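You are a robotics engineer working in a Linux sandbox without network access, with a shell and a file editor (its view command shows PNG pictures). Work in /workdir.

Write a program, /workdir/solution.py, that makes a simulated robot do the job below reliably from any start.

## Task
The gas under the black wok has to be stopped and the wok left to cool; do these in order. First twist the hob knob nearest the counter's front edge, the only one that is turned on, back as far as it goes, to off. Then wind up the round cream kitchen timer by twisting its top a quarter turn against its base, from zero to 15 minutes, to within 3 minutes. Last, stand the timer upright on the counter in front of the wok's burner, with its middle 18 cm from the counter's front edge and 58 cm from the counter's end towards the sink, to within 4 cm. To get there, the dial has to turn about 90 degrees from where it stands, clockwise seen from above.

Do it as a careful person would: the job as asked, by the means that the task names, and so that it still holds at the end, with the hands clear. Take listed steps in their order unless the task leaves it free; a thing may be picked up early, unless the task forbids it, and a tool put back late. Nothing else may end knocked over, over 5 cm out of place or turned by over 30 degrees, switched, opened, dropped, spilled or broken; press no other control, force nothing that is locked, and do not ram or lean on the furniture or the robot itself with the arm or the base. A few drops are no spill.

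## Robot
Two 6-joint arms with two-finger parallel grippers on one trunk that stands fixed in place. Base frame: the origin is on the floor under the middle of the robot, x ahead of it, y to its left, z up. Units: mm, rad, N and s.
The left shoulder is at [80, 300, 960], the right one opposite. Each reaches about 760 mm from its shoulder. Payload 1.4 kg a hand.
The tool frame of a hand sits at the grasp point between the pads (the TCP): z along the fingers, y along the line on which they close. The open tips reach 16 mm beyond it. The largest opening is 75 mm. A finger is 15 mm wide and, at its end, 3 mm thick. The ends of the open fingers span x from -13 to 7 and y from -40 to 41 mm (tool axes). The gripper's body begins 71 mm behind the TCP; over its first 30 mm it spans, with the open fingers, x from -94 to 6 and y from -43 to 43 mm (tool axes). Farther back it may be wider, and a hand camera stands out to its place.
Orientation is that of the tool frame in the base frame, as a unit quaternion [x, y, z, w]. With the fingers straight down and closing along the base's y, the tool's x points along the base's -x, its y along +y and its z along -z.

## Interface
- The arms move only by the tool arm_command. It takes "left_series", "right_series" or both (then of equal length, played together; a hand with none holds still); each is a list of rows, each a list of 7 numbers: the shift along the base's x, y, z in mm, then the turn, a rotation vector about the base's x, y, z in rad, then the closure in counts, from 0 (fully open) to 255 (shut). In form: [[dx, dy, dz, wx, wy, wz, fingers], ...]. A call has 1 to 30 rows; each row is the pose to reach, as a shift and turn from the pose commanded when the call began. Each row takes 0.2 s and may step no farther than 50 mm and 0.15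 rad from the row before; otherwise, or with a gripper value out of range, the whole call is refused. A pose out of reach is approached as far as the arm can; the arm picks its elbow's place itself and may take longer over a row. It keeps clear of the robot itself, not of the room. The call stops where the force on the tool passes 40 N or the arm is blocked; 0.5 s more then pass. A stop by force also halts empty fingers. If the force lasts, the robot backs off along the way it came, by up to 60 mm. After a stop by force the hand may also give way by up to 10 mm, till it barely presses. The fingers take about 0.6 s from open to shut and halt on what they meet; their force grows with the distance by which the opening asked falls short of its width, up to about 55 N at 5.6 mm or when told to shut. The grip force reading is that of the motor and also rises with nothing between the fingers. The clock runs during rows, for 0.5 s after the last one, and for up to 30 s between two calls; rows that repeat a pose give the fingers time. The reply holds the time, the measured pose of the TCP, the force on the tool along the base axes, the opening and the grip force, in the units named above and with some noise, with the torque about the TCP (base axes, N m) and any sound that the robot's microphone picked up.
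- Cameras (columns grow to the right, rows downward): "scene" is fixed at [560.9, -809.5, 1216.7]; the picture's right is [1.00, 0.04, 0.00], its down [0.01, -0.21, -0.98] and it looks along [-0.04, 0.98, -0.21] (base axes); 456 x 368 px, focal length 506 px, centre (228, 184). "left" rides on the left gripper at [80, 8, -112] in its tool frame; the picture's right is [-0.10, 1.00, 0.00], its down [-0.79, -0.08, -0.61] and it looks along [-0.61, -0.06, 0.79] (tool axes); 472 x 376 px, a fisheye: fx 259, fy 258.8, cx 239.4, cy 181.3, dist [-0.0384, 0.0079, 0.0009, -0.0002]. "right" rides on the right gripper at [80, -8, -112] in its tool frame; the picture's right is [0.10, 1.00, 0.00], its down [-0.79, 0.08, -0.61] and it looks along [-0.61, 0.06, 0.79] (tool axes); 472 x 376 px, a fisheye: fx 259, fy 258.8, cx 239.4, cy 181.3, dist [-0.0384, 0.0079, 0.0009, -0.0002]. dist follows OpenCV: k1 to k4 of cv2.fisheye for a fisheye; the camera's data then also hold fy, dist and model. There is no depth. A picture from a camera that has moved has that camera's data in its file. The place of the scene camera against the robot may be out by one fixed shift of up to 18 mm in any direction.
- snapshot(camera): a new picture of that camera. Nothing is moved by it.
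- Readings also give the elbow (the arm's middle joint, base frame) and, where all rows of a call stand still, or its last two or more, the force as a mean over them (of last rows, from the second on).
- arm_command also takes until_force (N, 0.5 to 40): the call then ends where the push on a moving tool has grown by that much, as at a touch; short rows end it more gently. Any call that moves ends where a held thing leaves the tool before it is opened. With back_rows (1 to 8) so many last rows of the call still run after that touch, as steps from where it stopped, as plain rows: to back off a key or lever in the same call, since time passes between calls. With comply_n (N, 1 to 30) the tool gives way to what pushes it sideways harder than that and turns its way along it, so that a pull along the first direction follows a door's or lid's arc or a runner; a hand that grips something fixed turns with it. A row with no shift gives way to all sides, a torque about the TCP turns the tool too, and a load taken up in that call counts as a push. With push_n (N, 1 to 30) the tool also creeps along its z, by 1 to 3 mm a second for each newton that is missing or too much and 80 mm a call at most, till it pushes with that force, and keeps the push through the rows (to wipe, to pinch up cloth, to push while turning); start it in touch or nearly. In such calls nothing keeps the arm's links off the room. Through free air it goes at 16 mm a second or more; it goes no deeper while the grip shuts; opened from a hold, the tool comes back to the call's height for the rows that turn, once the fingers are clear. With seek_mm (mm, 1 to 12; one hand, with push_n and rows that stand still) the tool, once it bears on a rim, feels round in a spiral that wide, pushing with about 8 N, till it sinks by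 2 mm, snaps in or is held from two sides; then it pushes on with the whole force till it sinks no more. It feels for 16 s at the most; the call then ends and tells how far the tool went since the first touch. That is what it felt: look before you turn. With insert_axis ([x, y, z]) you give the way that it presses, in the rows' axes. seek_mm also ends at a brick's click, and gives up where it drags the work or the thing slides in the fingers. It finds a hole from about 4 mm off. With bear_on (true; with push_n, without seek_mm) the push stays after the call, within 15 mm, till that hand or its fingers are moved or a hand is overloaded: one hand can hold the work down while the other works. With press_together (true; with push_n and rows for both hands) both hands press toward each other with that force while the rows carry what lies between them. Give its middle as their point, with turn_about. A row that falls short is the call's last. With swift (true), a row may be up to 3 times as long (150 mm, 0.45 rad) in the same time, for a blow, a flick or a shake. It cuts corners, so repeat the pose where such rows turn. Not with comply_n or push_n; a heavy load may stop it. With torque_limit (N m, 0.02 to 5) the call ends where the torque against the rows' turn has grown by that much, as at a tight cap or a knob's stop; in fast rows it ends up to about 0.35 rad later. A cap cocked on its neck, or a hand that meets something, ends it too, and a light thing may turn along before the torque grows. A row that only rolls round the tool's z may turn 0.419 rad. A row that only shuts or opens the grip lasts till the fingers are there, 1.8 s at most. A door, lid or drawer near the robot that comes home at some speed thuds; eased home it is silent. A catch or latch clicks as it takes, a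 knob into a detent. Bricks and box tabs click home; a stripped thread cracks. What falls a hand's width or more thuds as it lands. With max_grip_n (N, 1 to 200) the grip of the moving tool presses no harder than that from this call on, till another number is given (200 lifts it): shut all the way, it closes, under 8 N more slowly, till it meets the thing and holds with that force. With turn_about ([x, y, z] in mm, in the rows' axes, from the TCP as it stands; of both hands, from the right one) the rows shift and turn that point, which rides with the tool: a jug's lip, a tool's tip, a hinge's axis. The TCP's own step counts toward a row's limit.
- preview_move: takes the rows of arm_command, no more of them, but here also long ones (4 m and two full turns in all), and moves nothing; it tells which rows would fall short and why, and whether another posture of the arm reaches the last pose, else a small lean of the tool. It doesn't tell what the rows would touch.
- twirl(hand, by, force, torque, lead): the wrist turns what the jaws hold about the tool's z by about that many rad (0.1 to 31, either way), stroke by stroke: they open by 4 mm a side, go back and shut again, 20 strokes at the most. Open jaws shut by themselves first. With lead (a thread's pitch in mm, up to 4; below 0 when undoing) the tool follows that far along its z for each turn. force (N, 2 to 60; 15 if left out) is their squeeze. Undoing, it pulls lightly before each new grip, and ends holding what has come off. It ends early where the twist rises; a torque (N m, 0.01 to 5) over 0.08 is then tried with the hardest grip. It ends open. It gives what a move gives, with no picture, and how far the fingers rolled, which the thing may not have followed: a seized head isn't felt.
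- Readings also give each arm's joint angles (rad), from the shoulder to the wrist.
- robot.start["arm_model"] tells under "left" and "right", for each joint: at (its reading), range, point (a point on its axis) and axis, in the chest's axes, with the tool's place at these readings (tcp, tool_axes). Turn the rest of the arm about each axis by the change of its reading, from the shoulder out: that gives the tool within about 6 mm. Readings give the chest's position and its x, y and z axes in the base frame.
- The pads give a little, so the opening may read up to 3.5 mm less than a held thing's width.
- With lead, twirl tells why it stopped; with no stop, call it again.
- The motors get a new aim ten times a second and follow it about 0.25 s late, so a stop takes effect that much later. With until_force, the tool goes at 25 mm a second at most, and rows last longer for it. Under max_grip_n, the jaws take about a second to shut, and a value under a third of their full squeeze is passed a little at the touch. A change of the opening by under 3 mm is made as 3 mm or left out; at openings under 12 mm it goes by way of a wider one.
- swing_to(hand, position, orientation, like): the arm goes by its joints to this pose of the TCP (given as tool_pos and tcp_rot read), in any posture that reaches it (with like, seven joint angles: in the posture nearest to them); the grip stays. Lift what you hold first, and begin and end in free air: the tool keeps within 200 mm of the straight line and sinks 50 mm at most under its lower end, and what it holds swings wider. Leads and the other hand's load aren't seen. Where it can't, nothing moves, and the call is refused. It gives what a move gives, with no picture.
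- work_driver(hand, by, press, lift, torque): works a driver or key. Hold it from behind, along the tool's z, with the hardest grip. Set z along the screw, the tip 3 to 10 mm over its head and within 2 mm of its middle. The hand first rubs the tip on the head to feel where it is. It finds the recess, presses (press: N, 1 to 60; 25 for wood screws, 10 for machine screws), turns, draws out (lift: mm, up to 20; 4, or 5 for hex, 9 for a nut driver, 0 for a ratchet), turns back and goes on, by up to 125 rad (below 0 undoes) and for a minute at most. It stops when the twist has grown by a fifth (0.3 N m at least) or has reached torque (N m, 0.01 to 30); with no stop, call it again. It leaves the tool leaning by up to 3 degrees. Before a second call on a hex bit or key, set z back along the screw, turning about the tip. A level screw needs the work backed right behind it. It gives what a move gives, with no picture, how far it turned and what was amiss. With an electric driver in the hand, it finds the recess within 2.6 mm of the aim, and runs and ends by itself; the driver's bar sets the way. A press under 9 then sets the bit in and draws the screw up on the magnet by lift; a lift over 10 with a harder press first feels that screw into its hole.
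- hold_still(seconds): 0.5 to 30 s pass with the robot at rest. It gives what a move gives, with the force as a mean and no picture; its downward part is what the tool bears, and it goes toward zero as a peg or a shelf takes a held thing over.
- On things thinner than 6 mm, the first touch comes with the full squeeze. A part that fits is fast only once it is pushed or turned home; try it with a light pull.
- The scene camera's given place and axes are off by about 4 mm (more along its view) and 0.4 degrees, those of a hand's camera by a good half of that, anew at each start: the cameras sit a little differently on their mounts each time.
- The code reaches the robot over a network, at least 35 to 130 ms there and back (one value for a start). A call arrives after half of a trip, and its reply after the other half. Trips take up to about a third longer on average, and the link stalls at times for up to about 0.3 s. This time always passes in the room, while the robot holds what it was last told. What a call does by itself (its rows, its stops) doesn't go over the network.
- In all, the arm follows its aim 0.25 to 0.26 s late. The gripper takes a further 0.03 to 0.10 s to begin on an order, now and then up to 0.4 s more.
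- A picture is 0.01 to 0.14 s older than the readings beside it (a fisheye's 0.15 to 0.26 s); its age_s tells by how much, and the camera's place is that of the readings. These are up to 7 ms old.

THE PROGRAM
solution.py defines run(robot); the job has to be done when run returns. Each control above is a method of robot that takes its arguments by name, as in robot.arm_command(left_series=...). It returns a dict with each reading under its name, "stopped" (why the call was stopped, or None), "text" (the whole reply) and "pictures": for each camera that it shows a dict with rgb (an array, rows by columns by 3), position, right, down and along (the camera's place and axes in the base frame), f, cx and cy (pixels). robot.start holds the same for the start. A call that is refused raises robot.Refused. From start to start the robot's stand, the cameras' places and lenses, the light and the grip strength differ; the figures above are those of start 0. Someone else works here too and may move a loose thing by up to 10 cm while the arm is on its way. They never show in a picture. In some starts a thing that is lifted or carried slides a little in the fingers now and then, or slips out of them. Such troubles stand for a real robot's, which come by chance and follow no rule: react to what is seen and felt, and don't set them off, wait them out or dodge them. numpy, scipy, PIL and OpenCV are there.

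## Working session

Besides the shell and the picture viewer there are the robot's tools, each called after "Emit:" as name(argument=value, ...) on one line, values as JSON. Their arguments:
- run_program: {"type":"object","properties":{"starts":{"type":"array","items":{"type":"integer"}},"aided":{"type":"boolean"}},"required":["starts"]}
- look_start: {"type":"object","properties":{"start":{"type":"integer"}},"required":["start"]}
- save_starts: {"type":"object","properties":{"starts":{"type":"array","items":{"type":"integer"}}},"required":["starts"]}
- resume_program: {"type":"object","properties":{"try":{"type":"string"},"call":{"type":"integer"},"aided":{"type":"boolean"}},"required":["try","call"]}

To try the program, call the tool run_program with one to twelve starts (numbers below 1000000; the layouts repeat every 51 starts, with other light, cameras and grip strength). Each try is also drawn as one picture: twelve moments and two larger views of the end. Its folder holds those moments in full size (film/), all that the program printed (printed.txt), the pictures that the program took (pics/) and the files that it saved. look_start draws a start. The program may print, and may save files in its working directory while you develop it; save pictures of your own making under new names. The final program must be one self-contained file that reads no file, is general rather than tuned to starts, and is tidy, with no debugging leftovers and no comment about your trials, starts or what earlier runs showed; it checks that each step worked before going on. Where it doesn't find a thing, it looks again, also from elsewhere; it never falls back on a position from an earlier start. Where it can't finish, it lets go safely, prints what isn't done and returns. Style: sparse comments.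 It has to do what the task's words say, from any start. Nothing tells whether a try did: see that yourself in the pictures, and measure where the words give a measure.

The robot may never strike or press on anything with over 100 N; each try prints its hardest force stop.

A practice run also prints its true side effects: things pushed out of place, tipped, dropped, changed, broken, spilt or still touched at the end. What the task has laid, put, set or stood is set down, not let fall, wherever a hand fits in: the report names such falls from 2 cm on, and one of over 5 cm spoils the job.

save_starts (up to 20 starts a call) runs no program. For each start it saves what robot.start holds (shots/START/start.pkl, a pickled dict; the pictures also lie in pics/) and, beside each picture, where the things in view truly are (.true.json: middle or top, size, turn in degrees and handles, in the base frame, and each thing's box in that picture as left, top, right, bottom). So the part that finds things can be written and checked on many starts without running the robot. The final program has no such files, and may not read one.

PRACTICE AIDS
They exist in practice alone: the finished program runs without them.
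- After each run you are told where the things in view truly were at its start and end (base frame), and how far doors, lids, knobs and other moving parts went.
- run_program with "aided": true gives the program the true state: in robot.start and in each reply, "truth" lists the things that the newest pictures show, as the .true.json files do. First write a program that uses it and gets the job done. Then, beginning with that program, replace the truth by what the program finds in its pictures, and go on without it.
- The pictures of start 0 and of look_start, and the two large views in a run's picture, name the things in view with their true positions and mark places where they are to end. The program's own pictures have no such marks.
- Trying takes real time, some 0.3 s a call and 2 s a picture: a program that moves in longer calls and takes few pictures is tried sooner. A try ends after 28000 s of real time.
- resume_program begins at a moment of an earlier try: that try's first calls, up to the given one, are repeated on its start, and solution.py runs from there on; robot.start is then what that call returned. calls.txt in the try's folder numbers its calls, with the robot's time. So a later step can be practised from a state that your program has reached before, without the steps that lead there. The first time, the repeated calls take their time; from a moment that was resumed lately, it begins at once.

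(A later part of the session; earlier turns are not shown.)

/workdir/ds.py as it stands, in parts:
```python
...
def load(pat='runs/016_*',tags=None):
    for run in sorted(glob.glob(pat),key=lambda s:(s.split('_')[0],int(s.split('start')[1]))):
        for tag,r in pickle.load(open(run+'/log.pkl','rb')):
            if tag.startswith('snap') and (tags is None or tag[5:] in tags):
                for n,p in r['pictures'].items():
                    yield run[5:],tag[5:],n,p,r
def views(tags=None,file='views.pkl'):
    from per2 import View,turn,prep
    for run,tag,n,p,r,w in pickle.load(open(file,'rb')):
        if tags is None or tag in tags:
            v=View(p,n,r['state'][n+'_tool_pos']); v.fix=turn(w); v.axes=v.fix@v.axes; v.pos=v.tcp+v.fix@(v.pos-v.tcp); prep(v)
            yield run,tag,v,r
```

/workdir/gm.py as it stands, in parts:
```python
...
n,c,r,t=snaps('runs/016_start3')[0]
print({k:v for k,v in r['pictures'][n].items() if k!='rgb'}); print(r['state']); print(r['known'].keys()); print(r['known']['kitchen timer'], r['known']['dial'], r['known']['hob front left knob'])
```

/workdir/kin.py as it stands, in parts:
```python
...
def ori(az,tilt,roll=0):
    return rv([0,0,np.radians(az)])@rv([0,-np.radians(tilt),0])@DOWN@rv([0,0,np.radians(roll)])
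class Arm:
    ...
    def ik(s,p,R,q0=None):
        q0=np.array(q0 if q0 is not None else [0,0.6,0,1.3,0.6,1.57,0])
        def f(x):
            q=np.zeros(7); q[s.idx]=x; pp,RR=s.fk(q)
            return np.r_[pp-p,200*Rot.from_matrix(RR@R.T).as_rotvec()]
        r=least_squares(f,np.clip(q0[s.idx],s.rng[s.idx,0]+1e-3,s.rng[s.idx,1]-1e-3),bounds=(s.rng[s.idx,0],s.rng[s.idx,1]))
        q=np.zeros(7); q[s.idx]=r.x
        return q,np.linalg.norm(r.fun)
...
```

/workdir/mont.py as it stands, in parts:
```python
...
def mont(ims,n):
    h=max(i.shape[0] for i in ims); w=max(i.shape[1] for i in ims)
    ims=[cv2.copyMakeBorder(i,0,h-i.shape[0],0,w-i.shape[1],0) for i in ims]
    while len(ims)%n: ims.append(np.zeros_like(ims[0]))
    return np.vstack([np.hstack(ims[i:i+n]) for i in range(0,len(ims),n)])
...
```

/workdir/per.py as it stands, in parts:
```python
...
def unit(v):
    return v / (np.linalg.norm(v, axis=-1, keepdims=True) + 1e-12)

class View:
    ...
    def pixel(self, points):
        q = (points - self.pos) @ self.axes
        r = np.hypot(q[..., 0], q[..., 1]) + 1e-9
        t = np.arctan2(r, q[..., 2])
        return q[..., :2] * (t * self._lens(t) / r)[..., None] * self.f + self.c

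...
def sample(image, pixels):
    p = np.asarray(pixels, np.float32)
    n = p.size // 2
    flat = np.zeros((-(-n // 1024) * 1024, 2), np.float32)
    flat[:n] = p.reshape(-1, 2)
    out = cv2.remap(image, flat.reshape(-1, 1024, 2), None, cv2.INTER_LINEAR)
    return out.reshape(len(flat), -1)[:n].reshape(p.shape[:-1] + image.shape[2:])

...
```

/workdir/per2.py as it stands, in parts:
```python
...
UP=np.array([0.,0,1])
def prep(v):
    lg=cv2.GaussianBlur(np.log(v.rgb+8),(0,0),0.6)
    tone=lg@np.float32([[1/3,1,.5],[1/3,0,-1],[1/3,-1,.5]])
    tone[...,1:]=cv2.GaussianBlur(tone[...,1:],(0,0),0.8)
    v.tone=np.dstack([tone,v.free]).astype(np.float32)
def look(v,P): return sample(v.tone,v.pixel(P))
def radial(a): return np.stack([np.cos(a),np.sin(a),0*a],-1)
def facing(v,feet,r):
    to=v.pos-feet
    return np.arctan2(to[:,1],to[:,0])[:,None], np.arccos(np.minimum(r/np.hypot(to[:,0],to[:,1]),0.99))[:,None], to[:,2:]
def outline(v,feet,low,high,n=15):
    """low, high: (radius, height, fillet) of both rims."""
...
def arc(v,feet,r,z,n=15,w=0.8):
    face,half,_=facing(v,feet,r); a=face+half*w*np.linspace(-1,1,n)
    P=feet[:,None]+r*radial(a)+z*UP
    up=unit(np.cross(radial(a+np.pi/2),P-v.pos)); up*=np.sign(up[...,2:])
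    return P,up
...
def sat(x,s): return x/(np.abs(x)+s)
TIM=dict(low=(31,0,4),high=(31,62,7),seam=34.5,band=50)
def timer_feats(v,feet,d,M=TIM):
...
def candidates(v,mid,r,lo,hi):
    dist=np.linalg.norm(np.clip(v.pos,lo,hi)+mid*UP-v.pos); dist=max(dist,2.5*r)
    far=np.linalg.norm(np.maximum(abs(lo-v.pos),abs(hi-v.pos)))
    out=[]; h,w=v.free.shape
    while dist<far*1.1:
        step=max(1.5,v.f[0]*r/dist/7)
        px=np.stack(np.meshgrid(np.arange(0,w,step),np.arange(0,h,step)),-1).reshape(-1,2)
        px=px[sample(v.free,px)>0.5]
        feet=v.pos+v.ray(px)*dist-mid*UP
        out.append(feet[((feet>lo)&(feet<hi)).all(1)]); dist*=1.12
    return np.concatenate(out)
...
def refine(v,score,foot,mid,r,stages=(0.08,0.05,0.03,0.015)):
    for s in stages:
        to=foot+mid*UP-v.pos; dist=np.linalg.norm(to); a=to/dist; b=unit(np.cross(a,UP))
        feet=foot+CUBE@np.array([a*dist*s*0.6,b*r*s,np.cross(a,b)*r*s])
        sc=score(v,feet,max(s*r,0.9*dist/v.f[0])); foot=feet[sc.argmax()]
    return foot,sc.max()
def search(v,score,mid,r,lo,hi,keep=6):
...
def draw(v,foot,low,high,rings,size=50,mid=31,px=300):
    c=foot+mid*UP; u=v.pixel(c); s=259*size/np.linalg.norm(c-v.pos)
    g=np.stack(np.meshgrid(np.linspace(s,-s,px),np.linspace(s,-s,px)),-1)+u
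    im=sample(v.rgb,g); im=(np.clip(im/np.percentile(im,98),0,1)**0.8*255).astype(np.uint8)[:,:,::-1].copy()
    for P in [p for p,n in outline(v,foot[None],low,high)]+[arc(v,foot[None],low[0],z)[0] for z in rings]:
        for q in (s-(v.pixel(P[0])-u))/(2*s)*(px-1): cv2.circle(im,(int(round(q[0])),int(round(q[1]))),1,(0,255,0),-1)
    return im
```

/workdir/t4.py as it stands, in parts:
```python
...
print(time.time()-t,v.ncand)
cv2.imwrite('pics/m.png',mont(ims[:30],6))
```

```bash
cd /workdir; python - <<'E'
s=open('per2.py').read()
s=s.replace("TIM=dict(low=(31,0,4),high=(31,62,7),seam=34.5,band=50)","TIM=dict(low=(31,0,5),high=(31,61.5,8),seam=34.5,band=50.5)")
s=s.replace("        out.append(feet[((feet>lo)&(feet<hi)).all(1)]); dist*=1.12","        out.append(feet[((feet>lo)&(feet<hi)).all(1)&(np.linalg.norm((feet-v.pos)[:,:2],axis=1)>1.6*r)]); dist*=1.12")
s+='''
NAMES='top bottom sides ridge seamstep seamblue bandblue creamrough baserough toprough topbright seen rough2 range dark chromavar basewarm creamwarm'.split()
def timer_feats2(v,feet,d,M=TIM):
    F=timer_feats(v,feet,d,M)
    G=np.stack([look(v,arc(v,feet,31,z,9)[0]) for z in (8,15,22,29,54)],1)
    L=G[...,0]
    rough2=sat(np.abs(np.diff(L[:,:4],axis=1)),0.1).mean((1,2))
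    rng=L[:,:4].std((1,2))
    P,n=outline(v,feet,M['low'],M['high'])[1]; o=look(v,P+n*8)
    dark=sat(o[...,0].mean(1)-L[:,4].mean(1),0.5)
    cv=G[:,:4,:,1].std((1,2))
    return np.c_[F,rough2,rng,dark,cv*5,sat(G[:,:4,:,1].mean((1,2))-o[...,1].mean(1),0.1),sat(G[:,4,:,1].mean(1)-o[...,1].mean(1),0.1)]
'''
open('per2.py','w').write(s)
E
cat > t6.py <<'E'
from per2 import *; from ds import *
X=[];Y=[];T=[]
for run,tag,v,r in views(['R1','L1','K0','R1after','T130','T75','T35','T0','T70','V110','V85','V51','Vopen']):
    c=np.array(r['known']['kitchen timer']['centre'][:2]+[905.])
    if tag=='K0' and sample(v.free,v.pixel(c+[0,30,30]))<1: continue
    f,s=search(v,timer_score,31,31,c-[22,22,22],c+[22,22,22],4)[0]
    dd=lambda f:0.9*np.linalg.norm(f+31*UP-v.pos)/259
    X.append(timer_feats2(v,f[None],dd(f))[0]);Y.append(1);T.append((run,tag,f))
    for f2,s2 in search(v,timer_score,31,31,[280,-420,875],[760,450,935],25):
        if np.linalg.norm(unit(f2+31*UP-v.pos)-unit(f+31*UP-v.pos))*np.linalg.norm(f-v.pos)>14:
            X.append(timer_feats2(v,f2[None],dd(f2))[0]);Y.append(0);T.append((run,tag,f2))
pickle.dump((np.array(X),np.array(Y),T),open('tf.pkl','wb'))
E
time python t6.py
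cat > t7.py <<'E'
from per2 import *; from ds import *
X,Y,T=pickle.load(open('tf.pkl','rb'))
np.set_printoptions(precision=2)
for i,n in enumerate(NAMES): print('%10s'%n,np.percentile(X[Y==1,i],[2,25,75,98]),np.percentile(X[Y==0,i],[2,25,75,98]))
def fit(cols,lam=0.02):
    A=np.c_[X[:,cols],np.ones(len(X))]; y=2*Y-1; wt=np.where(Y==1,4,1)
    w=minimize(lambda w:(wt*np.logaddexp(0,-y*(A@w))).sum()+lam*(w[:-1]**2).sum(),np.zeros(A.shape[1])).x
    s=A@w; print(dict(zip([NAMES[c] for c in cols]+['b'],w.round(1)))); print('pos',np.sort(s[Y==1])[:8],'neg',np.sort(s[Y==0])[-8:]); return s
s=fit(list(range(len(NAMES))))
for i in np.argsort(np.where(Y==1,s,99))[:6]: print(T[i],s[i])
for i in np.argsort(np.where(Y==0,-s,99))[:6]: print(T[i],s[i])
fit([0,1,2,3,4,5,6,7,12]);fit([0,1,2,3,5,6,7,12]); fit([0,2,3,4,6,7,12])
E
python t7.py | sed 's/np.float64//g'
```

```text
       top [0.32 0.46 0.63 0.71] [0.12 0.29 0.5  0.67]
    bottom [0.17 0.28 0.4  0.49] [0.12 0.22 0.4  0.59]
     sides [0.21 0.36 0.43 0.56] [0.1  0.19 0.31 0.43]
     ridge [-0.32  0.03  0.63  0.85] [-0.3  -0.11  0.1   0.5 ]
  seamstep [-0.11  0.2   0.47  0.73] [-0.24 -0.01  0.19  0.49]
  seamblue [-0.19  0.46  0.59  0.69] [-0.33 -0.    0.28  0.79]
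  bandblue [0.22 0.39 0.63 0.68] [-0.11  0.1   0.47  0.88]
creamrough [0.2  0.3  0.5  0.68] [0.17 0.42 0.62 0.77]
 baserough [0.33 0.4  0.52 0.6 ] [0.17 0.35 0.57 0.74]
  toprough [0.18 0.32 0.49 0.71] [0.21 0.44 0.65 0.81]
 topbright [-0.75  0.33  0.73  0.82] [-0.67 -0.13  0.33  0.66]
      seen [0.72 0.92 1.   1.  ] [0.69 1.   1.   1.  ]
    rough2 [0.25 0.31 0.38 0.49] [0.28 0.48 0.64 0.76]
     range [0.1  0.17 0.31 0.4 ] [0.1  0.2  0.38 0.65]
      dark [-0.62 -0.55 -0.41  0.24] [-0.68 -0.21  0.52  0.75]
 chromavar [0.09 0.15 0.42 0.92] [0.07 0.17 0.45 2.59]
  basewarm [-0.67  0.02  0.19  0.48] [-0.78 -0.52  0.13  0.82]
 creamwarm [-0.78 -0.58 -0.29  0.39] [-0.81 -0.58  0.41  0.87]
{'top': (12.9), 'bottom': (-3.8), 'sides': (14.2), 'ridge': (9.7), 'seamstep': (9.7), 'seamblue': (-1.5), 'bandblue': (5.8), 'creamrough': (-4.6), 'baserough': (11.0), 'toprough': (-4.1), 'topbright': (-3.0), 'seen': (-10.6), 'rough2': (-19.7), 'range': (-1.5), 'dark': (-3.1), 'chromavar': (-2.9), 'basewarm': (-0.1), 'creamwarm': (-3.2), 'b': (1.9)}
pos [-1.43 -1.27 -0.4  -0.2   0.82  0.97  1.1   1.63] neg [0.22 0.26 0.34 0.52 0.92 1.33 1.47 3.49]
('016_start22', 'T0', array([497.62, -50.47, 897.28])) -1.4313610672143593
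('016_start10', 'T0', array([491.61, -61.84, 918.83])) -1.2655715481346088
('016_start10', 'L1', array([485.59, -42.2 , 915.89])) -0.39918223300666744
('016_start3', 'Vopen', array([445.58, 226.05, 897.59])) -0.2045377548795524
('016_start6', 'Vopen', array([460.07, 222.26, 904.37])) 0.8229412371724083
('016_start10', 'Vopen', array([397.42, 178.78, 907.74])) 0.9669809757382524
('016_start11', 'T130', array([340.62,  32.52, 946.15])) 3.4943269623331856
('016_start7', 'T70', array([714.02, 335.07, 907.32])) 1.4716371591902417
('016_start7', 'T70', array([712.22, 334.47, 907.59])) 1.3295781328295764
('016_start4', 'T70', array([710.41, 336.65, 908.01])) 0.9162250179310454
('016_start9', 'T130', array([385.74,  29.2 , 947.68])) 0.5172773321989013
('016_start9', 'T75', array([473.73, 451.53, 934.73])) 0.3444820259356196
{'top': (12.4), 'bottom': (-0.5), 'sides': (11.2), 'ridge': (11.0), 'seamstep': (9.6), 'seamblue': (2.3), 'bandblue': (3.5), 'creamrough': (-2.7), 'rough2': (-16.6), 'b': (-7.9)}
pos [-6.19 -3.38 -1.94 -1.57 -1.37 -1.34 -0.87 -0.52] neg [0.85 0.88 1.07 1.15 1.38 2.44 3.78 4.41]
{'top': (10.3), 'bottom': (-1.7), 'sides': (14.3), 'ridge': (9.0), 'seamblue': (6.2), 'bandblue': (3.5), 'creamrough': (-1.5), 'rough2': (-17.2), 'b': (-6.5)}
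pos [-6.22 -3.66 -2.77 -2.41 -2.09 -1.79 -1.5  -1.35] neg [1.64 1.71 1.75 1.76 1.8  1.84 1.92 1.97]
{'top': (11.8), 'sides': (11.3), 'ridge': (11.6), 'seamstep': (11.9), 'bandblue': (3.0), 'creamrough': (-3.9), 'rough2': (-17.1), 'b': (-7.0)}
pos [-5.98 -3.14 -1.77 -1.66 -1.41 -1.08 -0.7  -0.54] neg [1.33 1.35 1.45 2.14 2.27 2.48 3.53 5.05]
real	3m18.256s
user	3m16.635s
sys	0m0.876s
```

```bash
cd /workdir; for s in 3 4 7 28; do echo == $s; grep -E "^turn|TURNED" runs/016_start$s/detail.txt | cut -c1-170; done
cat >> per2.py <<'E'
KN=dict(low=(18.5,0,1),high=(17,28,2.5))
def knob_feats(v,feet,d,M=KN):
    E=[];R=[];O=[]
    for P,n in outline(v,feet,M['low'],M['high'],11):
        i,o=look(v,P-d*n),look(v,P+d*n); ok=i[...,3]*o[...,3]
        E.append((sat((o-i)[...,0],0.25)*ok).sum(1)/(ok.sum(1)+1))
        O.append(look(v,P+(d+4)*n))
    O=np.concatenate(O[1:],1)
    I=np.concatenate([look(v,arc(v,feet,18,z,5,0.55)[0]) for z in (7,13,19)],1)
    return np.stack([E[0],E[1],np.minimum(E[2],E[3]),sat(O[...,0].std(1),0.3),sat(I[...,0].std(1),0.2),sat(O[...,0].mean(1)-I[...,0].mean(1),0.5),O[...,1].std(1)*3],1)
KW=np.array([0.6,1,1.5,-1,-0.5,0.5,-0.5])
def knob_score(v,feet,d,M=KN): return knob_feats(v,feet,d,M)@KW
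E
cat > t8.py <<'E'
from per2 import *; from ds import *; from mont import mont
import time
ims=[];cur=None
for run,tag,v,r in views(['R1','K0','K90','K40','Kat','K0after']):
    c=np.array(r['known']['hob front left knob']['centre'][:2]+[911.]); t=time.time()
    res=search(v,knob_score,14,18,[450,-450,880],[1000,0,940],10)
    if run!=cur: print('\n',run,end=' '); cur=run
    print('\n   ',tag,' '.join('%d %d %d (%.1f)|'%(*(f-c),s) for f,s in res[:6]),end=' ')
    f=res[0][0]
    if run[-6:] in('start7','start8','start3'):
        im=draw(v,f,KN['low'],KN['high'],[],32,14); cv2.putText(im,tag,(5,20),0,0.6,(0,255,255),2); ims.append(im)
print(time.time()-t,v.ncand)
cv2.imwrite('pics/m.png',mont(ims[:30],6))
E
python t8.py | head -44
```

```text
== 3
turn t 23.6 right [704.1, -207.7, 937.9] F [3.6, 0.9, 1.1] T [-0.04, 0.11, -0.08] w 34.4 17.6 stop None []
TURNED [-0.1  0.1 29.6]
turn t 34.0 right [704.5, -206.7, 928.7] F [-7.7, -0.1, 0.2] T [0.05, -0.04, -0.1] w 35.1 16.4 stop None []
TURNED [-0.1 -0.1 28.6]
turn t 45.1 right [704.7, -206.3, 939.2] F [-9.5, -0.6, 0.2] T [0.09, -0.05, -0.05] w 33.9 17.8 stop None []
TURNED [ 0.   0.3 28.9]
turn t 54.4 right [705.9, -206.9, 940.4] F [-5.6, -1.0, -0.8] T [-0.02, 0.05, 0.03] w 34.0 16.8 stop stopped in row 3 (right hand): the torque grew by the amount asked; t
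TURNED [ 0.1 -0.1  0.1]
== 4
turn t 21.2 right [658.0, -252.6, 935.8] F [-7.1, 0.9, -0.6] T [0.16, -0.03, -0.08] w 34.5 18.3 stop None []
TURNED [-0.3 -0.5 29.3]
turn t 32.5 right [652.4, -255.3, 931.0] F [-7.5, 1.0, 0.0] T [0.04, -0.06, -0.07] w 35.1 17.1 stop None []
TURNED [-0.5 -0.4 28.8]
turn t 42.3 right [655.7, -254.0, 934.0] F [-8.2, 1.7, 0.7] T [-0.19, -0.19, -0.19] w 34.5 17.4 stop None []
TURNED [-0.6 -0.4 28.6]
turn t 51.4 right [654.4, -253.4, 937.1] F [0.7, -0.5, 0.4] T [0.04, -0.19, 0.04] w 34.5 18.9 stop stopped in row 3 (right hand): the torque grew by the amount asked; the
TURNED [-0.3 -0.1  2.3]
== 7
turn t 20.5 right [658.3, -252.2, 938.0] F [-13.8, 0.1, 0.3] T [0.15, -0.04, -0.14] w 33.7 17.1 stop None []
TURNED [ 0.5  0.2 29.1]
turn t 31.2 right [654.7, -255.2, 934.4] F [0.4, 0.1, 0.3] T [0.16, 0.01, -0.07] w 34.4 16.9 stop None []
TURNED [-0.3 -0.  28.9]
turn t 40.9 right [654.7, -255.1, 936.2] F [-4.3, 0.9, 0.6] T [0.17, 0.05, -0.08] w 34.0 17.8 stop None []
TURNED [-0.  -0.1 28.7]
turn t 50.8 right [654.5, -254.8, 936.0] F [1.6, 0.3, 0.5] T [0.01, -0.1, -0.01] w 34.0 17.3 stop stopped in row 5 (right hand): the torque grew by the amount asked; the 
TURNED [-0.1  0.1  7.8]
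== 28
turn t 22.6 right [658.0, -206.1, 937.7] F [-7.9, 0.2, -0.5] T [0.16, 0.0, -0.07] w 33.6 16.7 stop None []
TURNED [ 1.   0.2 29. ]
turn t 34.7 right [655.5, -206.3, 937.4] F [-5.9, 0.2, 0.6] T [0.11, 0.02, -0.08] w 33.9 16.6 stop None []
TURNED [ 0.6  0.4 28.3]
turn t 44.5 right [655.3, -205.5, 935.6] F [-6.5, -0.2, -0.6] T [0.18, 0.02, -0.11] w 33.6 15.9 stop None []
TURNED [ 0.7 -0.  28.5]
turn t 53.5 right [657.0, -206.8, 935.4] F [-1.5, -0.7, -0.4] T [0.02, 0.02, -0.02] w 33.6 16.8 stop stopped in row 4 (right hand): the torque grew by the amount asked; t
TURNED [ 0.4 -0.1  6.5]

 016_start3 
    R1 211 15 -30 (2.0)| 210 15 -30 (2.0)| 203 13 -27 (2.0)| 402 21 -46 (2.0)| 388 19 -43 (1.9)| 73 14 -35 (1.8)| 
    K0 326 4 -30 (1.9)| 166 2 -19 (1.9)| 154 1 -14 (1.8)| 27 2 -14 (1.8)| 27 2 -14 (1.8)| 290 1 -16 (1.7)| 
    K90 22 0 -6 (1.5)| 28 0 -8 (1.5)| 20 0 -5 (1.4)| 20 0 -5 (1.4)| 21 0 -7 (1.2)| 363 2 -3 (1.2)| 
    K40 21 -2 -3 (1.5)| 21 -2 -3 (1.5)| 16 -3 -4 (1.1)| 0 -3 4 (0.8)| 189 -1 7 (0.8)| 98 -7 -29 (0.3)| 
    Kat 14 -3 1 (1.5)| 14 -3 0 (1.3)| 11 -3 4 (0.6)| 259 29 -3 (0.5)| 182 197 18 (0.5)| 188 200 6 (0.3)| 
    K0after 340 1 -34 (1.9)| 32 0 -18 (1.9)| 179 0 -25 (1.9)| 28 0 -16 (1.9)| 28 0 -16 (1.9)| 32 0 -17 (1.9)| 
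 016_start4 
    R1 322 8 -30 (2.1)| 312 8 -26 (2.1)| 166 7 -19 (2.1)| 166 7 -19 (2.1)| 153 5 -13 (2.0)| 507 11 -45 (2.0)| 
    K0 319 6 -22 (2.0)| 315 6 -21 (2.0)| 163 4 -14 (2.0)| 150 3 -8 (2.0)| 20 2 -6 (1.9)| 452 6 -19 (1.8)| 
    K90 151 7 -8 (1.8)| 153 7 -9 (1.7)| 8 5 -1 (1.7)| 6 5 0 (1.7)| 5 5 0 (1.7)| 19 6 -9 (1.5)| 
    K40 11 3 -2 (1.5)| 11 3 -2 (1.5)| 11 3 -2 (1.4)| 155 4 -6 (1.4)| 127 3 3 (1.2)| 312 4 3 (1.1)| 
    Kat 7 4 0 (1.4)| 8 4 0 (1.4)| 150 3 13 (0.6)| 12 4 -7 (0.5)| 323 62 16 (0.3)| 55 173 20 (0.3)| 
    K0after 155 4 -12 (2.0)| 148 3 -9 (2.0)| 21 3 -9 (2.0)| 21 3 -9 (2.0)| 21 3 -10 (2.0)| 323 7 -25 (2.0)| 
 016_start6 
    R1 316 6 -30 (2.2)| 323 7 -33 (2.2)| 150 1 -16 (2.1)| 152 1 -16 (2.1)| 13 0 -9 (2.0)| 56 8 -38 (1.9)| 
    K0 300 2 -22 (2.1)| 299 2 -22 (2.1)| 147 0 -13 (2.0)| 146 0 -13 (2.0)| 15 0 -11 (2.0)| 11 0 -9 (1.9)| 
    K90 16 0 -8 (1.5)| 16 0 -8 (1.5)| 342 1 -2 (1.2)| 6 0 -3 (1.2)| 143 0 -1 (1.1)| 5 0 -8 (1.1)| 
    K40 10 -2 -7 (1.6)| 11 -2 -7 (1.6)| 11 -2 -7 (1.6)| 4 -2 -7 (1.1)| 164 -2 -1 (1.0)| 75 72 -3 (0.3)| 
    Kat 7 -2 -5 (1.5)| 5 -2 -1 (0.7)| 231 22 -13 (0.5)| 131 212 -34 (0.4)| 195 207 0 (0.4)| 177 15 -10 (0.4)| 
    K0after 310 0 -24 (2.1)| 309 0 -23 (2.0)| 13 -2 -10 (2.0)| 145 -1 -12 (2.0)| 13 -2 -10 (2.0)| 13 -2 -10 (2.0)| 
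 016_start7 
    R1 297 4 -28 (2.1)| 299 4 -29 (2.1)| 164 3 -26 (2.0)| 151 2 -19 (2.0)| 482 8 -47 (2.0)| 27 2 -19 (1.8)| 
    K0 302 2 -25 (2.0)| 303 2 -25 (2.0)| 152 1 -16 (1.9)| 22 0 -13 (1.9)| 20 0 -12 (1.9)| 22 0 -13 (1.9)| 
    K90 16 2 -9 (1.8)| 15 2 -8 (1.8)| 153 3 -15 (1.7)| 13 2 -6 (1.7)| 145 3 -11 (1.6)| 28 3 -18 (1.5)| 
    K40 15 0 -9 (1.5)| 160 1 -13 (1.5)| 159 1 -13 (1.5)| 15 0 -9 (1.5)| 295 0 -1 (1.2)| 15 0 -11 (1.0)| 
    Kat 13 -1 -5 (1.3)| 13 -1 -6 (1.3)| 13 -1 -6 (1.3)| 12 -1 -8 (0.8)| 149 -2 8 (0.8)| 315 119 13 (0.5)| 
    K0after 310 1 -29 (2.0)| 309 1 -29 (2.0)| 148 -1 -16 (1.9)| 25 0 -18 (1.9)| 24 0 -17 (1.9)| 148 -1 -15 (1.9)| 
 016_start8 
    R1 320 13 -32 (2.1)| 303 10 -26 (2.1)| 168 10 -24 (2.1)| 144 5 -13 (2.0)| 22 6 -15 (2.0)| 498 17 -44 (1.9)| 
    K0 317 0 -30 (2.0)| 155 0 -19 (2.0)| 295 0 -24 (1.9)| 12 -1 -10 (1.9)| 14 -1 -12 (1.9)| 272 -1 -15 (1.8)| 
    K90 8 0 -9 (1.8)| 148 0 -15 (1.7)| 141 0 -12 (1.6)| 15 0 -15 (1.6)| 146 0 -13 (1.6)| 5 -1 -5 (1.3)| 
    K40 9 -5 -9 (1.4)| 10 -5 -10 (1.4)| 152 -7 -13 (1.3)| 154 -7 -13 (1.3)| 323 -10 -5 (1.2)| 143 -7 -9 (1.2)| 
    Kat 7 -4 -6 (1.3)| 8 -4 -6 (1.3)| 7 -4 -6 (1.3)| 202 -3 4 (0.4)| 159 -5 8 (0.4)| 68 183 11 (0.2)| 
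    K0after 15 -2 -13 (2.0)| 15 -2 -14 (2.0)| 147 -1 -16 (2.0)| 15 -2 -14 (2.0)| 15 -2 -15 (1.9)| 308 0 -28 (1.9)| 
 016_start9 
    R1 331 10 -33 (2.1)| 26 4 -14 (2.1)| 25 4 -14 (2.1)| 169 7 -22 (2.1)| 172 8 -23 (2.0)| 46 8 -29 (1.9)| 
    K0 303 5 -23 (2.0)| 290 4 -18 (2.0)| 147 2 -13 (2.0)| 149 2 -14 (2.0)| 11 0 -7 (1.9)| 13 1 -9 (1.9)| 
    K90 13 2 -4 (1.5)| 13 2 -5 (1.5)| 11 2 -4 (1.4)| 11 2 -3 (1.4)| 14 1 -6 (1.2)| 3 1 -4 (1.2)| 
    K40 9 0 -2 (1.5)| 8 -1 -1 (1.4)| 9 0 -1 (1.4)| -1 -1 2 (1.2)| 4 -1 -3 (1.1)| 153 0 10 (0.7)| 
    Kat 6 0 0 (1.5)| 6 0 0 (1.4)| 8 0 2 (0.7)| -12 -1 5 (0.3)| 247 38 -5 (0.3)| 95 150 14 (0.3)| 
    K0after 302 0 -23 (1.9)| 301 0 -22 (1.9)| 147 -2 -12 (1.9)| 16 -1 -9 (1.9)| 11 -2 -5 (1.9)| 18 0 -11 (1.8)| 
 016_start10 
```

```bash
cd /workdir; python - <<'E'
s=open('per2.py').read()
i=s.index('KN=dict')
s=s[:i]+'''KN=dict(low=(18,0,1),high=(17,27,3))
def knob_feats(v,feet,d,M=KN):
    parts=outline(v,feet,M['low'],M['high'],11)
    O=np.concatenate([look(v,P+(d+4)*n) for P,n in parts[1:]],1)
    I=np.concatenate([look(v,arc(v,feet,18,z,5,0.55)[0]) for z in (7,13,19)],1)
    ref=O[...,0].mean(1,keepdims=True); E=[]
    for P,n in parts:
        i,o=look(v,P-d*n),look(v,P+d*n); ok=i[...,3]*o[...,3]
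        E.append((sat(np.exp(o[...,0]-ref)-np.exp(i[...,0]-ref),0.2)*ok).sum(1)/(ok.sum(1)+1))
    return np.stack([E[0],E[1],np.minimum(E[2],E[3]),sat(O[...,0].std(1),0.3),sat(I[...,0].std(1),0.2),sat(O[...,0].mean(1)-I[...,0].mean(1),0.5),O[...,1].std(1)*3],1)
KW=np.array([0.6,1,1.5,-0.7,-0.3,0.5,-0.3])
def knob_score(v,feet,d,M=KN): return knob_feats(v,feet,d,M)@KW
'''
s=s.replace("lg=cv2.GaussianBlur(np.log(v.rgb+8),(0,0),0.6)","lg=np.log(cv2.GaussianBlur(v.rgb,(0,0),0.6)+10)")
open('per2.py','w').write(s)
E
cat > t9.py <<'E'
from per2 import *; from ds import *; from mont import mont
D=[]
for run,tag,v,r in views(['R1','K0','K90','K40','Kat']):
    c=np.array(r['known']['hob front left knob']['centre'][:2]+[911.])
    res=search(v,knob_score,14,18,c-[30,30,25],c+[30,30,25],3)
    D.append((v,res[0][0],tag,c))
def total(M):
    return np.mean([refine(v,lambda v,ft,d:knob_score(v,ft,d,M),f,14,18,(0.04,0.025,0.012))[1] for v,f,tag,c in D if tag in('K90','K40','Kat')])
def mk(x): return dict(low=(18,0,x[0]),high=(x[1],x[2],x[3]))
x=np.array([1,17,27,3.]); best=total(mk(x)); print(best)
for it in range(2):
    for i in range(4):
        for st in (-1,1):
            while True:
                y=x.copy(); y[i]+=st*0.5
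                s=total(mk(y))
                if s>best: best,x=s,y
                else: break
    print(x,best)
M=mk(x); ims=[]
for k,(v,f,tag,c) in enumerate(D):
    f,s=refine(v,lambda v,ft,d:knob_score(v,ft,d,M),f,14,18)
    print(tag,'%d %d %d (%.1f)|'%(*(f-c),s),end='\n' if tag=='Kat' else ' ')
    if k<15: im=draw(v,f,M['low'],M['high'],[],32,14); cv2.putText(im,tag,(5,20),0,0.6,(0,255,255),2); ims.append(im)
cv2.imwrite('pics/m.png',mont(ims,5))
E
python t9.py
```

```text
1.5710006260375182
[ 1.5 17.5 27.5  1. ] 1.589973201726874
[ 2.  17.5 27.   0.5] 1.59528228285412
R1 67 12 -32 (1.8)| K0 16 0 -8 (1.7)| K90 18 0 -4 (1.6)| K40 15 -3 -1 (1.5)| Kat 9 -3 1 (1.5)|
R1 23 5 -13 (1.9)| K0 14 2 -4 (1.8)| K90 5 5 0 (1.7)| K40 6 3 0 (1.5)| Kat 5 3 0 (1.5)|
R1 1 -1 -3 (1.9)| K0 8 0 -7 (1.9)| K90 9 0 -6 (1.6)| K40 5 -2 -5 (1.7)| Kat 2 -2 -4 (1.6)|
R1 23 2 -17 (1.7)| K0 14 0 -10 (1.8)| K90 12 2 -8 (1.8)| K40 11 0 -7 (1.6)| Kat 12 -1 -6 (1.5)|
R1 12 4 -10 (1.9)| K0 7 -2 -8 (1.8)| K90 3 -1 -7 (1.8)| K40 5 -5 -8 (1.5)| Kat 3 -4 -5 (1.5)|
R1 23 4 -14 (2.0)| K0 3 0 -2 (1.9)| K90 6 2 -3 (1.6)| K40 5 0 0 (1.6)| Kat 1 -1 1 (1.6)|
R1 16 2 -14 (1.8)| K0 8 0 -8 (1.9)| K90 5 4 -7 (1.8)| K40 7 3 -6 (1.6)| Kat 4 1 -5 (1.5)|
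R1 12 -1 -9 (2.0)| K0 8 -3 -4 (1.8)| K90 5 -1 -1 (1.8)| K40 7 -3 -1 (1.6)| Kat 4 -3 0 (1.5)|
R1 18 4 -10 (1.8)| K0 12 -1 -2 (1.8)| K90 4 3 0 (1.7)| K40 4 1 1 (1.5)| Kat 3 1 4 (1.4)|
R1 14 1 -16 (1.9)| K0 9 -2 -12 (1.9)| K90 8 -1 -11 (1.9)| K40 9 -4 -11 (1.6)| Kat 7 -3 -8 (1.5)|
```

View /workdir/pics/m.png

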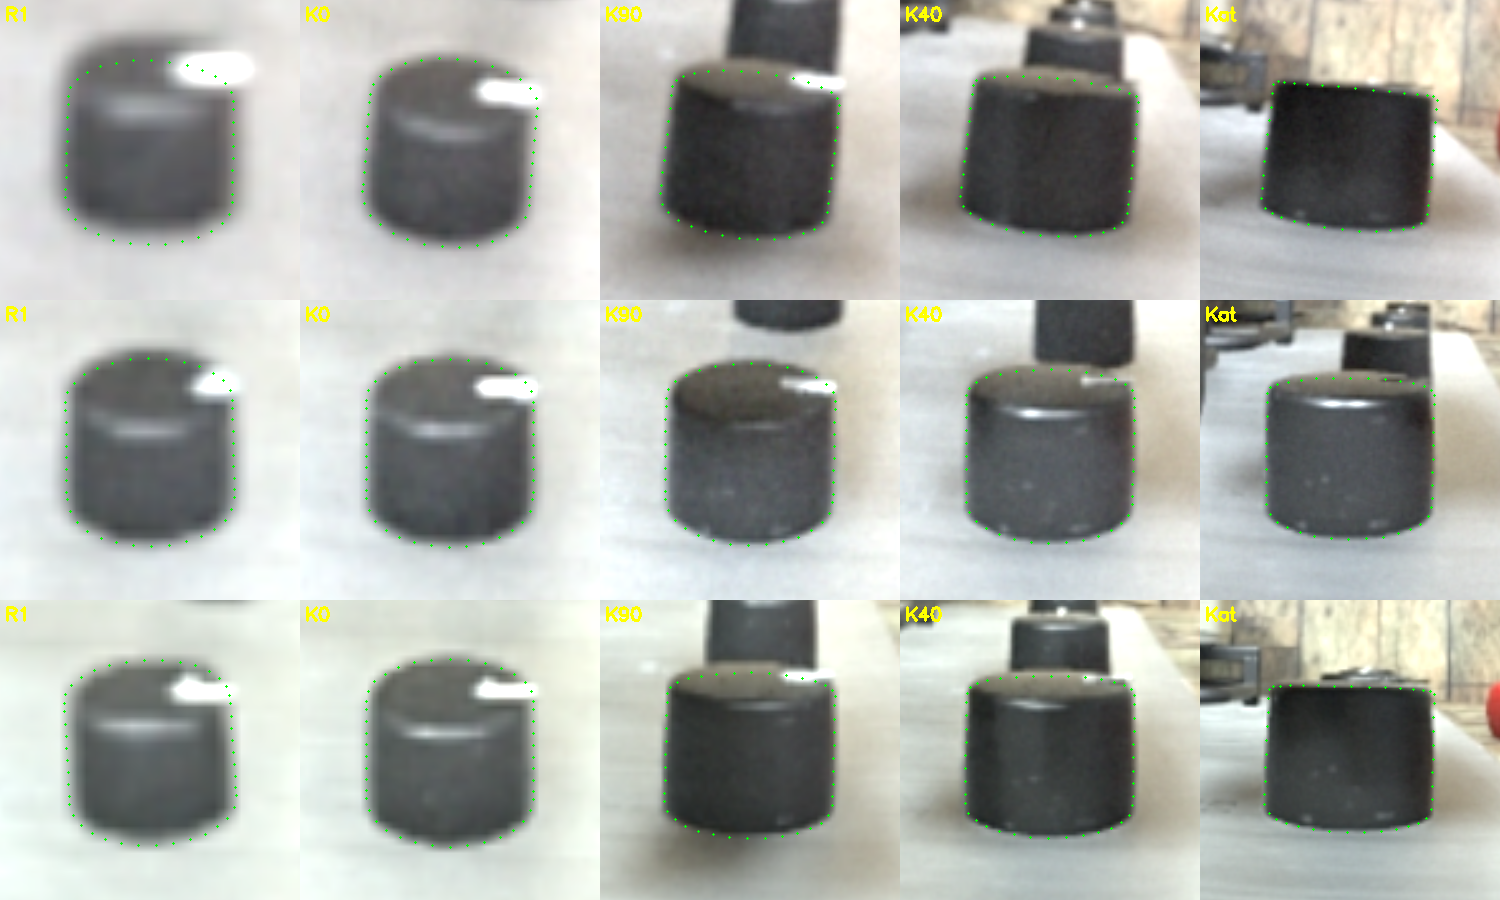

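```bash
cd /workdir; sed -i 's/KN=dict(low=(18,0,1),high=(17,27,3))/KN=dict(low=(17.5,0,2),high=(17,26.5,1))/' per2.py
cat > t10.py <<'E'
from kin import *
np.set_printoptions(precision=2,suppress=True,linewidth=200)
st=pickle.load(open('shots/0/start.pkl','rb'))
A={h:Arm(st,h) for h in['left','right']}
a=A['right']; print(a.pt,a.ax,a.rng,a.tcp,a.at,sep='\n')
for x in (655,680,705,720):
  for z in (925,940):
    print(x,z,[(t,[round(a.ik(np.array([x,-205,z],float),ori(az,t))[0][3],2) if a.ik(np.array([x,-205,z],float),ori(az,t))[1]<1 else None for az in (0,31)]) for t in (40,44,48,52,56)])
a=A['left']
for p in ([540,0,950],[490,-50,950],[590,-60,950],[420,60,950],[590,90,950],[445,230,950],[395,180,950],[540,230,950]):
  az=np.degrees(np.arctan2(p[1]-300,p[0]-60))
  for d in (0,130):
    R=ori(az,60); q,e=a.ik(np.array(p)-R[:,2]*d,R); print(p,d,q,round(e,1))
for p,az,t in (([430,200,1060],-75,15),([430,200,1060],-75,25),([430,200,1080],-70,30),([440,180,1060],-60,25)):
    q,e=a.ik(np.array(p,float),ori(az,t)); print(p,az,t,q,round(e,1))
E
python t10.py | sed 's/np.float64//g'
cat > t11.py <<'E'
from per2 import *; from ds import *; from mont import mont
def pointer(v,foot):
    a=np.radians(np.arange(-180,180,3.)); r=np.arange(7,16.)
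    L=look(v,foot+r[:,None,None]*radial(a)+27*UP)[...,0]
    p=L.mean(0)-np.median(L); return np.degrees(a[p.argmax()]),p.max()
def flame(v):
    r,g,b=np.moveaxis(v.rgb,2,0); m=(b>120)&(b>2.2*r)&(b>1.4*g); return m.sum()
for run,tag,v,r in views(['R1','K0','K0after','R1after','L1']):
    c=np.array(r['known']['hob front left knob']['centre'][:2]+[911.])
    if tag[0]=='K':
        f,s=search(v,knob_score,14,18,c-[30,30,25],c+[30,30,25],3)[0]
        print(tag,'%d (%.2f)'%pointer(v,f),r['known']['hob front left knob']['now'],end=' ')
    print(tag,'flame',flame(v),end='\n' if tag=='R1after' else ' | ')
ims=[]
for run,tag,v,r in views(['T75','T70','V110']):
    c=np.array(r['known']['kitchen timer']['centre'][:2]+[905.])
    f,s=search(v,timer_score,31,31,c-[22,22,22],c+[22,22,22],3)[0]
    face,half,_=facing(v,f[None],31); a=face[0,0]+np.radians(np.arange(-70,70.1,0.5)); z=np.arange(54,20,-0.27)
    im=sample(v.rgb,v.pixel(f+31*radial(a)+z[:,None,None]*UP)); im=(np.clip(im/np.percentile(im,98),0,1)**0.8*255).astype(np.uint8)[:,:,::-1].copy()
    cv2.putText(im,'%s %d'%(tag,r['known']['dial']['now']),(5,120),0,0.5,(0,255,255),1); ims.append(im)
cv2.imwrite('pics/m.png',mont(ims,5))
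E
python t11.py
```

```text
[[  59.9 -300.   919.1]
 [  79.9 -300.1  960. ]
 [  79.9 -300.1  960. ]
 [ 116.4 -300.3 1221.5]
 [ 349.5 -301.6 1125. ]
 [ 389.2 -301.9 1051.2]
 [ 349.8 -301.6 1015.7]]
[[ 0.    0.    1.  ]
 [ 0.01  1.    0.  ]
 [ 0.    0.    0.  ]
 [ 0.01  1.    0.  ]
 [ 0.01  1.    0.  ]
 [-1.    0.01 -0.  ]
 [ 0.    0.   -1.  ]]
[[-2.58  3.02]
 [-1.54  2.06]
 [ 0.    0.  ]
 [ 0.03  3.05]
 [-1.54  1.54]
 [ 0.03  3.11]
 [-2.06  2.06]]
[ 306.3 -301.2  884.6]
[-0.01  0.14  0.    2.06  0.93  1.57 -0.  ]
655 925 [(40, [(0.8), (0.68)]), (44, [(1.0), (0.9)]), (48, [(1.15), (1.07)]), (52, [(1.28), (1.2)]), (56, [(1.4), (1.32)])]
655 940 [(40, [(0.71), (0.57)]), (44, [(0.94), (0.84)]), (48, [(1.1), (1.02)]), (52, [(1.24), (1.16)]), (56, [(1.36), (1.28)])]
680 925 [(40, [None, None]), (44, [(0.7), (0.51)]), (48, [(0.92), (0.8)]), (52, [(1.09), (0.98)]), (56, [(1.22), (1.12)])]
680 940 [(40, [None, None]), (44, [(0.6), (0.24)]), (48, [(0.86), (0.72)]), (52, [(1.04), (0.93)]), (56, [(1.18), (1.08)])]
705 925 [(40, [None, None]), (44, [None, None]), (48, [(0.56), None]), (52, [(0.83), (0.66)]), (56, [(1.0), (0.87)])]
705 940 [(40, [None, None]), (44, [None, None]), (48, [(0.39), None]), (52, [(0.76), (0.56)]), (56, [(0.96), (0.82)])]
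720 925 [(40, [None, None]), (44, [None, None]), (48, [None, None]), (52, [(0.59), None]), (56, [(0.84), (0.66)])]
720 940 [(40, [None, None]), (44, [None, None]), (48, [None, None]), (52, [(0.47), None]), (56, [(0.78), (0.57)])]
[540, 0, 950] 0 [ 0.56  0.48  0.    1.67 -0.06  1.57 -0.  ] 0.0
[540, 0, 950] 130 [ 0.56  0.    0.    2.01  0.08  1.57 -0.  ] 0.0
[490, -50, 950] 0 [ 0.68  0.44  0.    1.74 -0.08  1.57 -0.  ] 0.0
[490, -50, 950] 130 [ 0.68 -0.04  0.    2.06  0.08  1.57 -0.  ] 0.0
[590, -60, 950] 0 [ 0.6   0.78  0.    1.19  0.13  1.57 -0.  ] 0.0
[590, -60, 950] 130 [ 0.6   0.28  0.    1.69  0.12  1.57 -0.  ] 0.0
[420, 60, 950] 0 [ 0.59  0.01  0.    2.28 -0.19  1.57 -0.  ] 0.0
[420, 60, 950] 130 [ 0.59 -0.55  0.    2.41  0.24  1.57 -0.  ] 0.0
[590, 90, 950] 0 [ 0.38  0.5   0.    1.65 -0.05  1.57 -0.  ] 0.0
[590, 90, 950] 130 [ 0.38  0.02  0.    2.    0.08  1.57 -0.  ] 0.0
[445, 230, 950] 0 [ 0.18 -0.15  0.    2.43 -0.18  1.57 -0.  ] 0.0
[445, 230, 950] 130 [ 0.18 -0.74  0.    2.48  0.36  1.57 -0.  ] 0.0
[395, 180, 950] 0 [ 0.34 -0.31  0.    2.54 -0.14  1.57 -0.  ] 0.0
[395, 180, 950] 130 [ 0.34 -0.92  0.    2.52  0.49  1.57 -0.  ] 0.0
[540, 230, 950] 0 [ 0.14  0.2   0.    2.06 -0.17  1.57 -0.  ] 0.0
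[540, 230, 950] 130 [ 0.14 -0.32  0.    2.28  0.13  1.57 -0.  ] 0.0
[430, 200, 1060] -75 15 [ 0.27  0.41  0.    1.01  1.54  1.35 -1.02] 12.2
[430, 200, 1060] -75 25 [ 0.19  0.4   0.    1.01  1.53  1.18 -1.08] 0.0
[430, 200, 1080] -70 30 [ 0.16  0.36  0.    1.    1.51  1.12 -1.  ] 0.0
[440, 180, 1060] -60 25 [ 0.25  0.39  0.    1.03  1.4   1.26 -0.75] 0.0
R1 flame 304 | L1 flame 408 | K0 -69 (1.11) 90.0 K0 flame 427 | K0after 0 (0.92) -0.0 K0after flame 0 | R1after flame 0
R1 flame 333 | L1 flame 440 | K0 -66 (1.21) 90.0 K0 flame 450 | K0after 3 (0.93) 0.3 K0after flame 13 | R1after flame 14
R1 flame 237 | L1 flame 545 | K0 -78 (1.03) 90.0 K0 flame 402 | K0after 3 (1.09) 0.6 K0after flame 2 | R1after flame 3
R1 flame 270 | L1 flame 406 | K0 -78 (1.24) 90.0 K0 flame 330 | K0after 3 (1.02) 0.0 K0after flame 27 | R1after flame 38
R1 flame 205 | L1 flame 545 | K0 -72 (1.15) 90.0 K0 flame 316 | K0after 3 (1.03) 0.1 K0after flame 0 | R1after flame 5
R1 flame 256 | L1 flame 424 | K0 -75 (1.36) 90.0 K0 flame 429 | K0after 3 (0.88) -0.0 K0after flame 36 | R1after flame 27
R1 flame 350 | L1 flame 428 | K0 -72 (1.14) 90.0 K0 flame 452 | K0after 3 (1.08) 0.1 K0after flame 6 | R1after flame 12
R1 flame 275 | L1 flame 448 | K0 -78 (1.13) 90.0 K0 flame 379 | K0after 0 (1.09) 0.4 K0after flame 9 | R1after flame 18
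R1 flame 380 | L1 flame 429 | K0 -69 (1.23) 90.0 K0 flame 478 | K0after 6 (0.97) 0.7 K0after flame 42 | R1after flame 48
R1 flame 281 | L1 flame 426 | K0 -78 (1.14) 90.0 K0 flame 382 | K0after 0 (0.90) 0.7 K0after flame 0 | R1after flame 0
```

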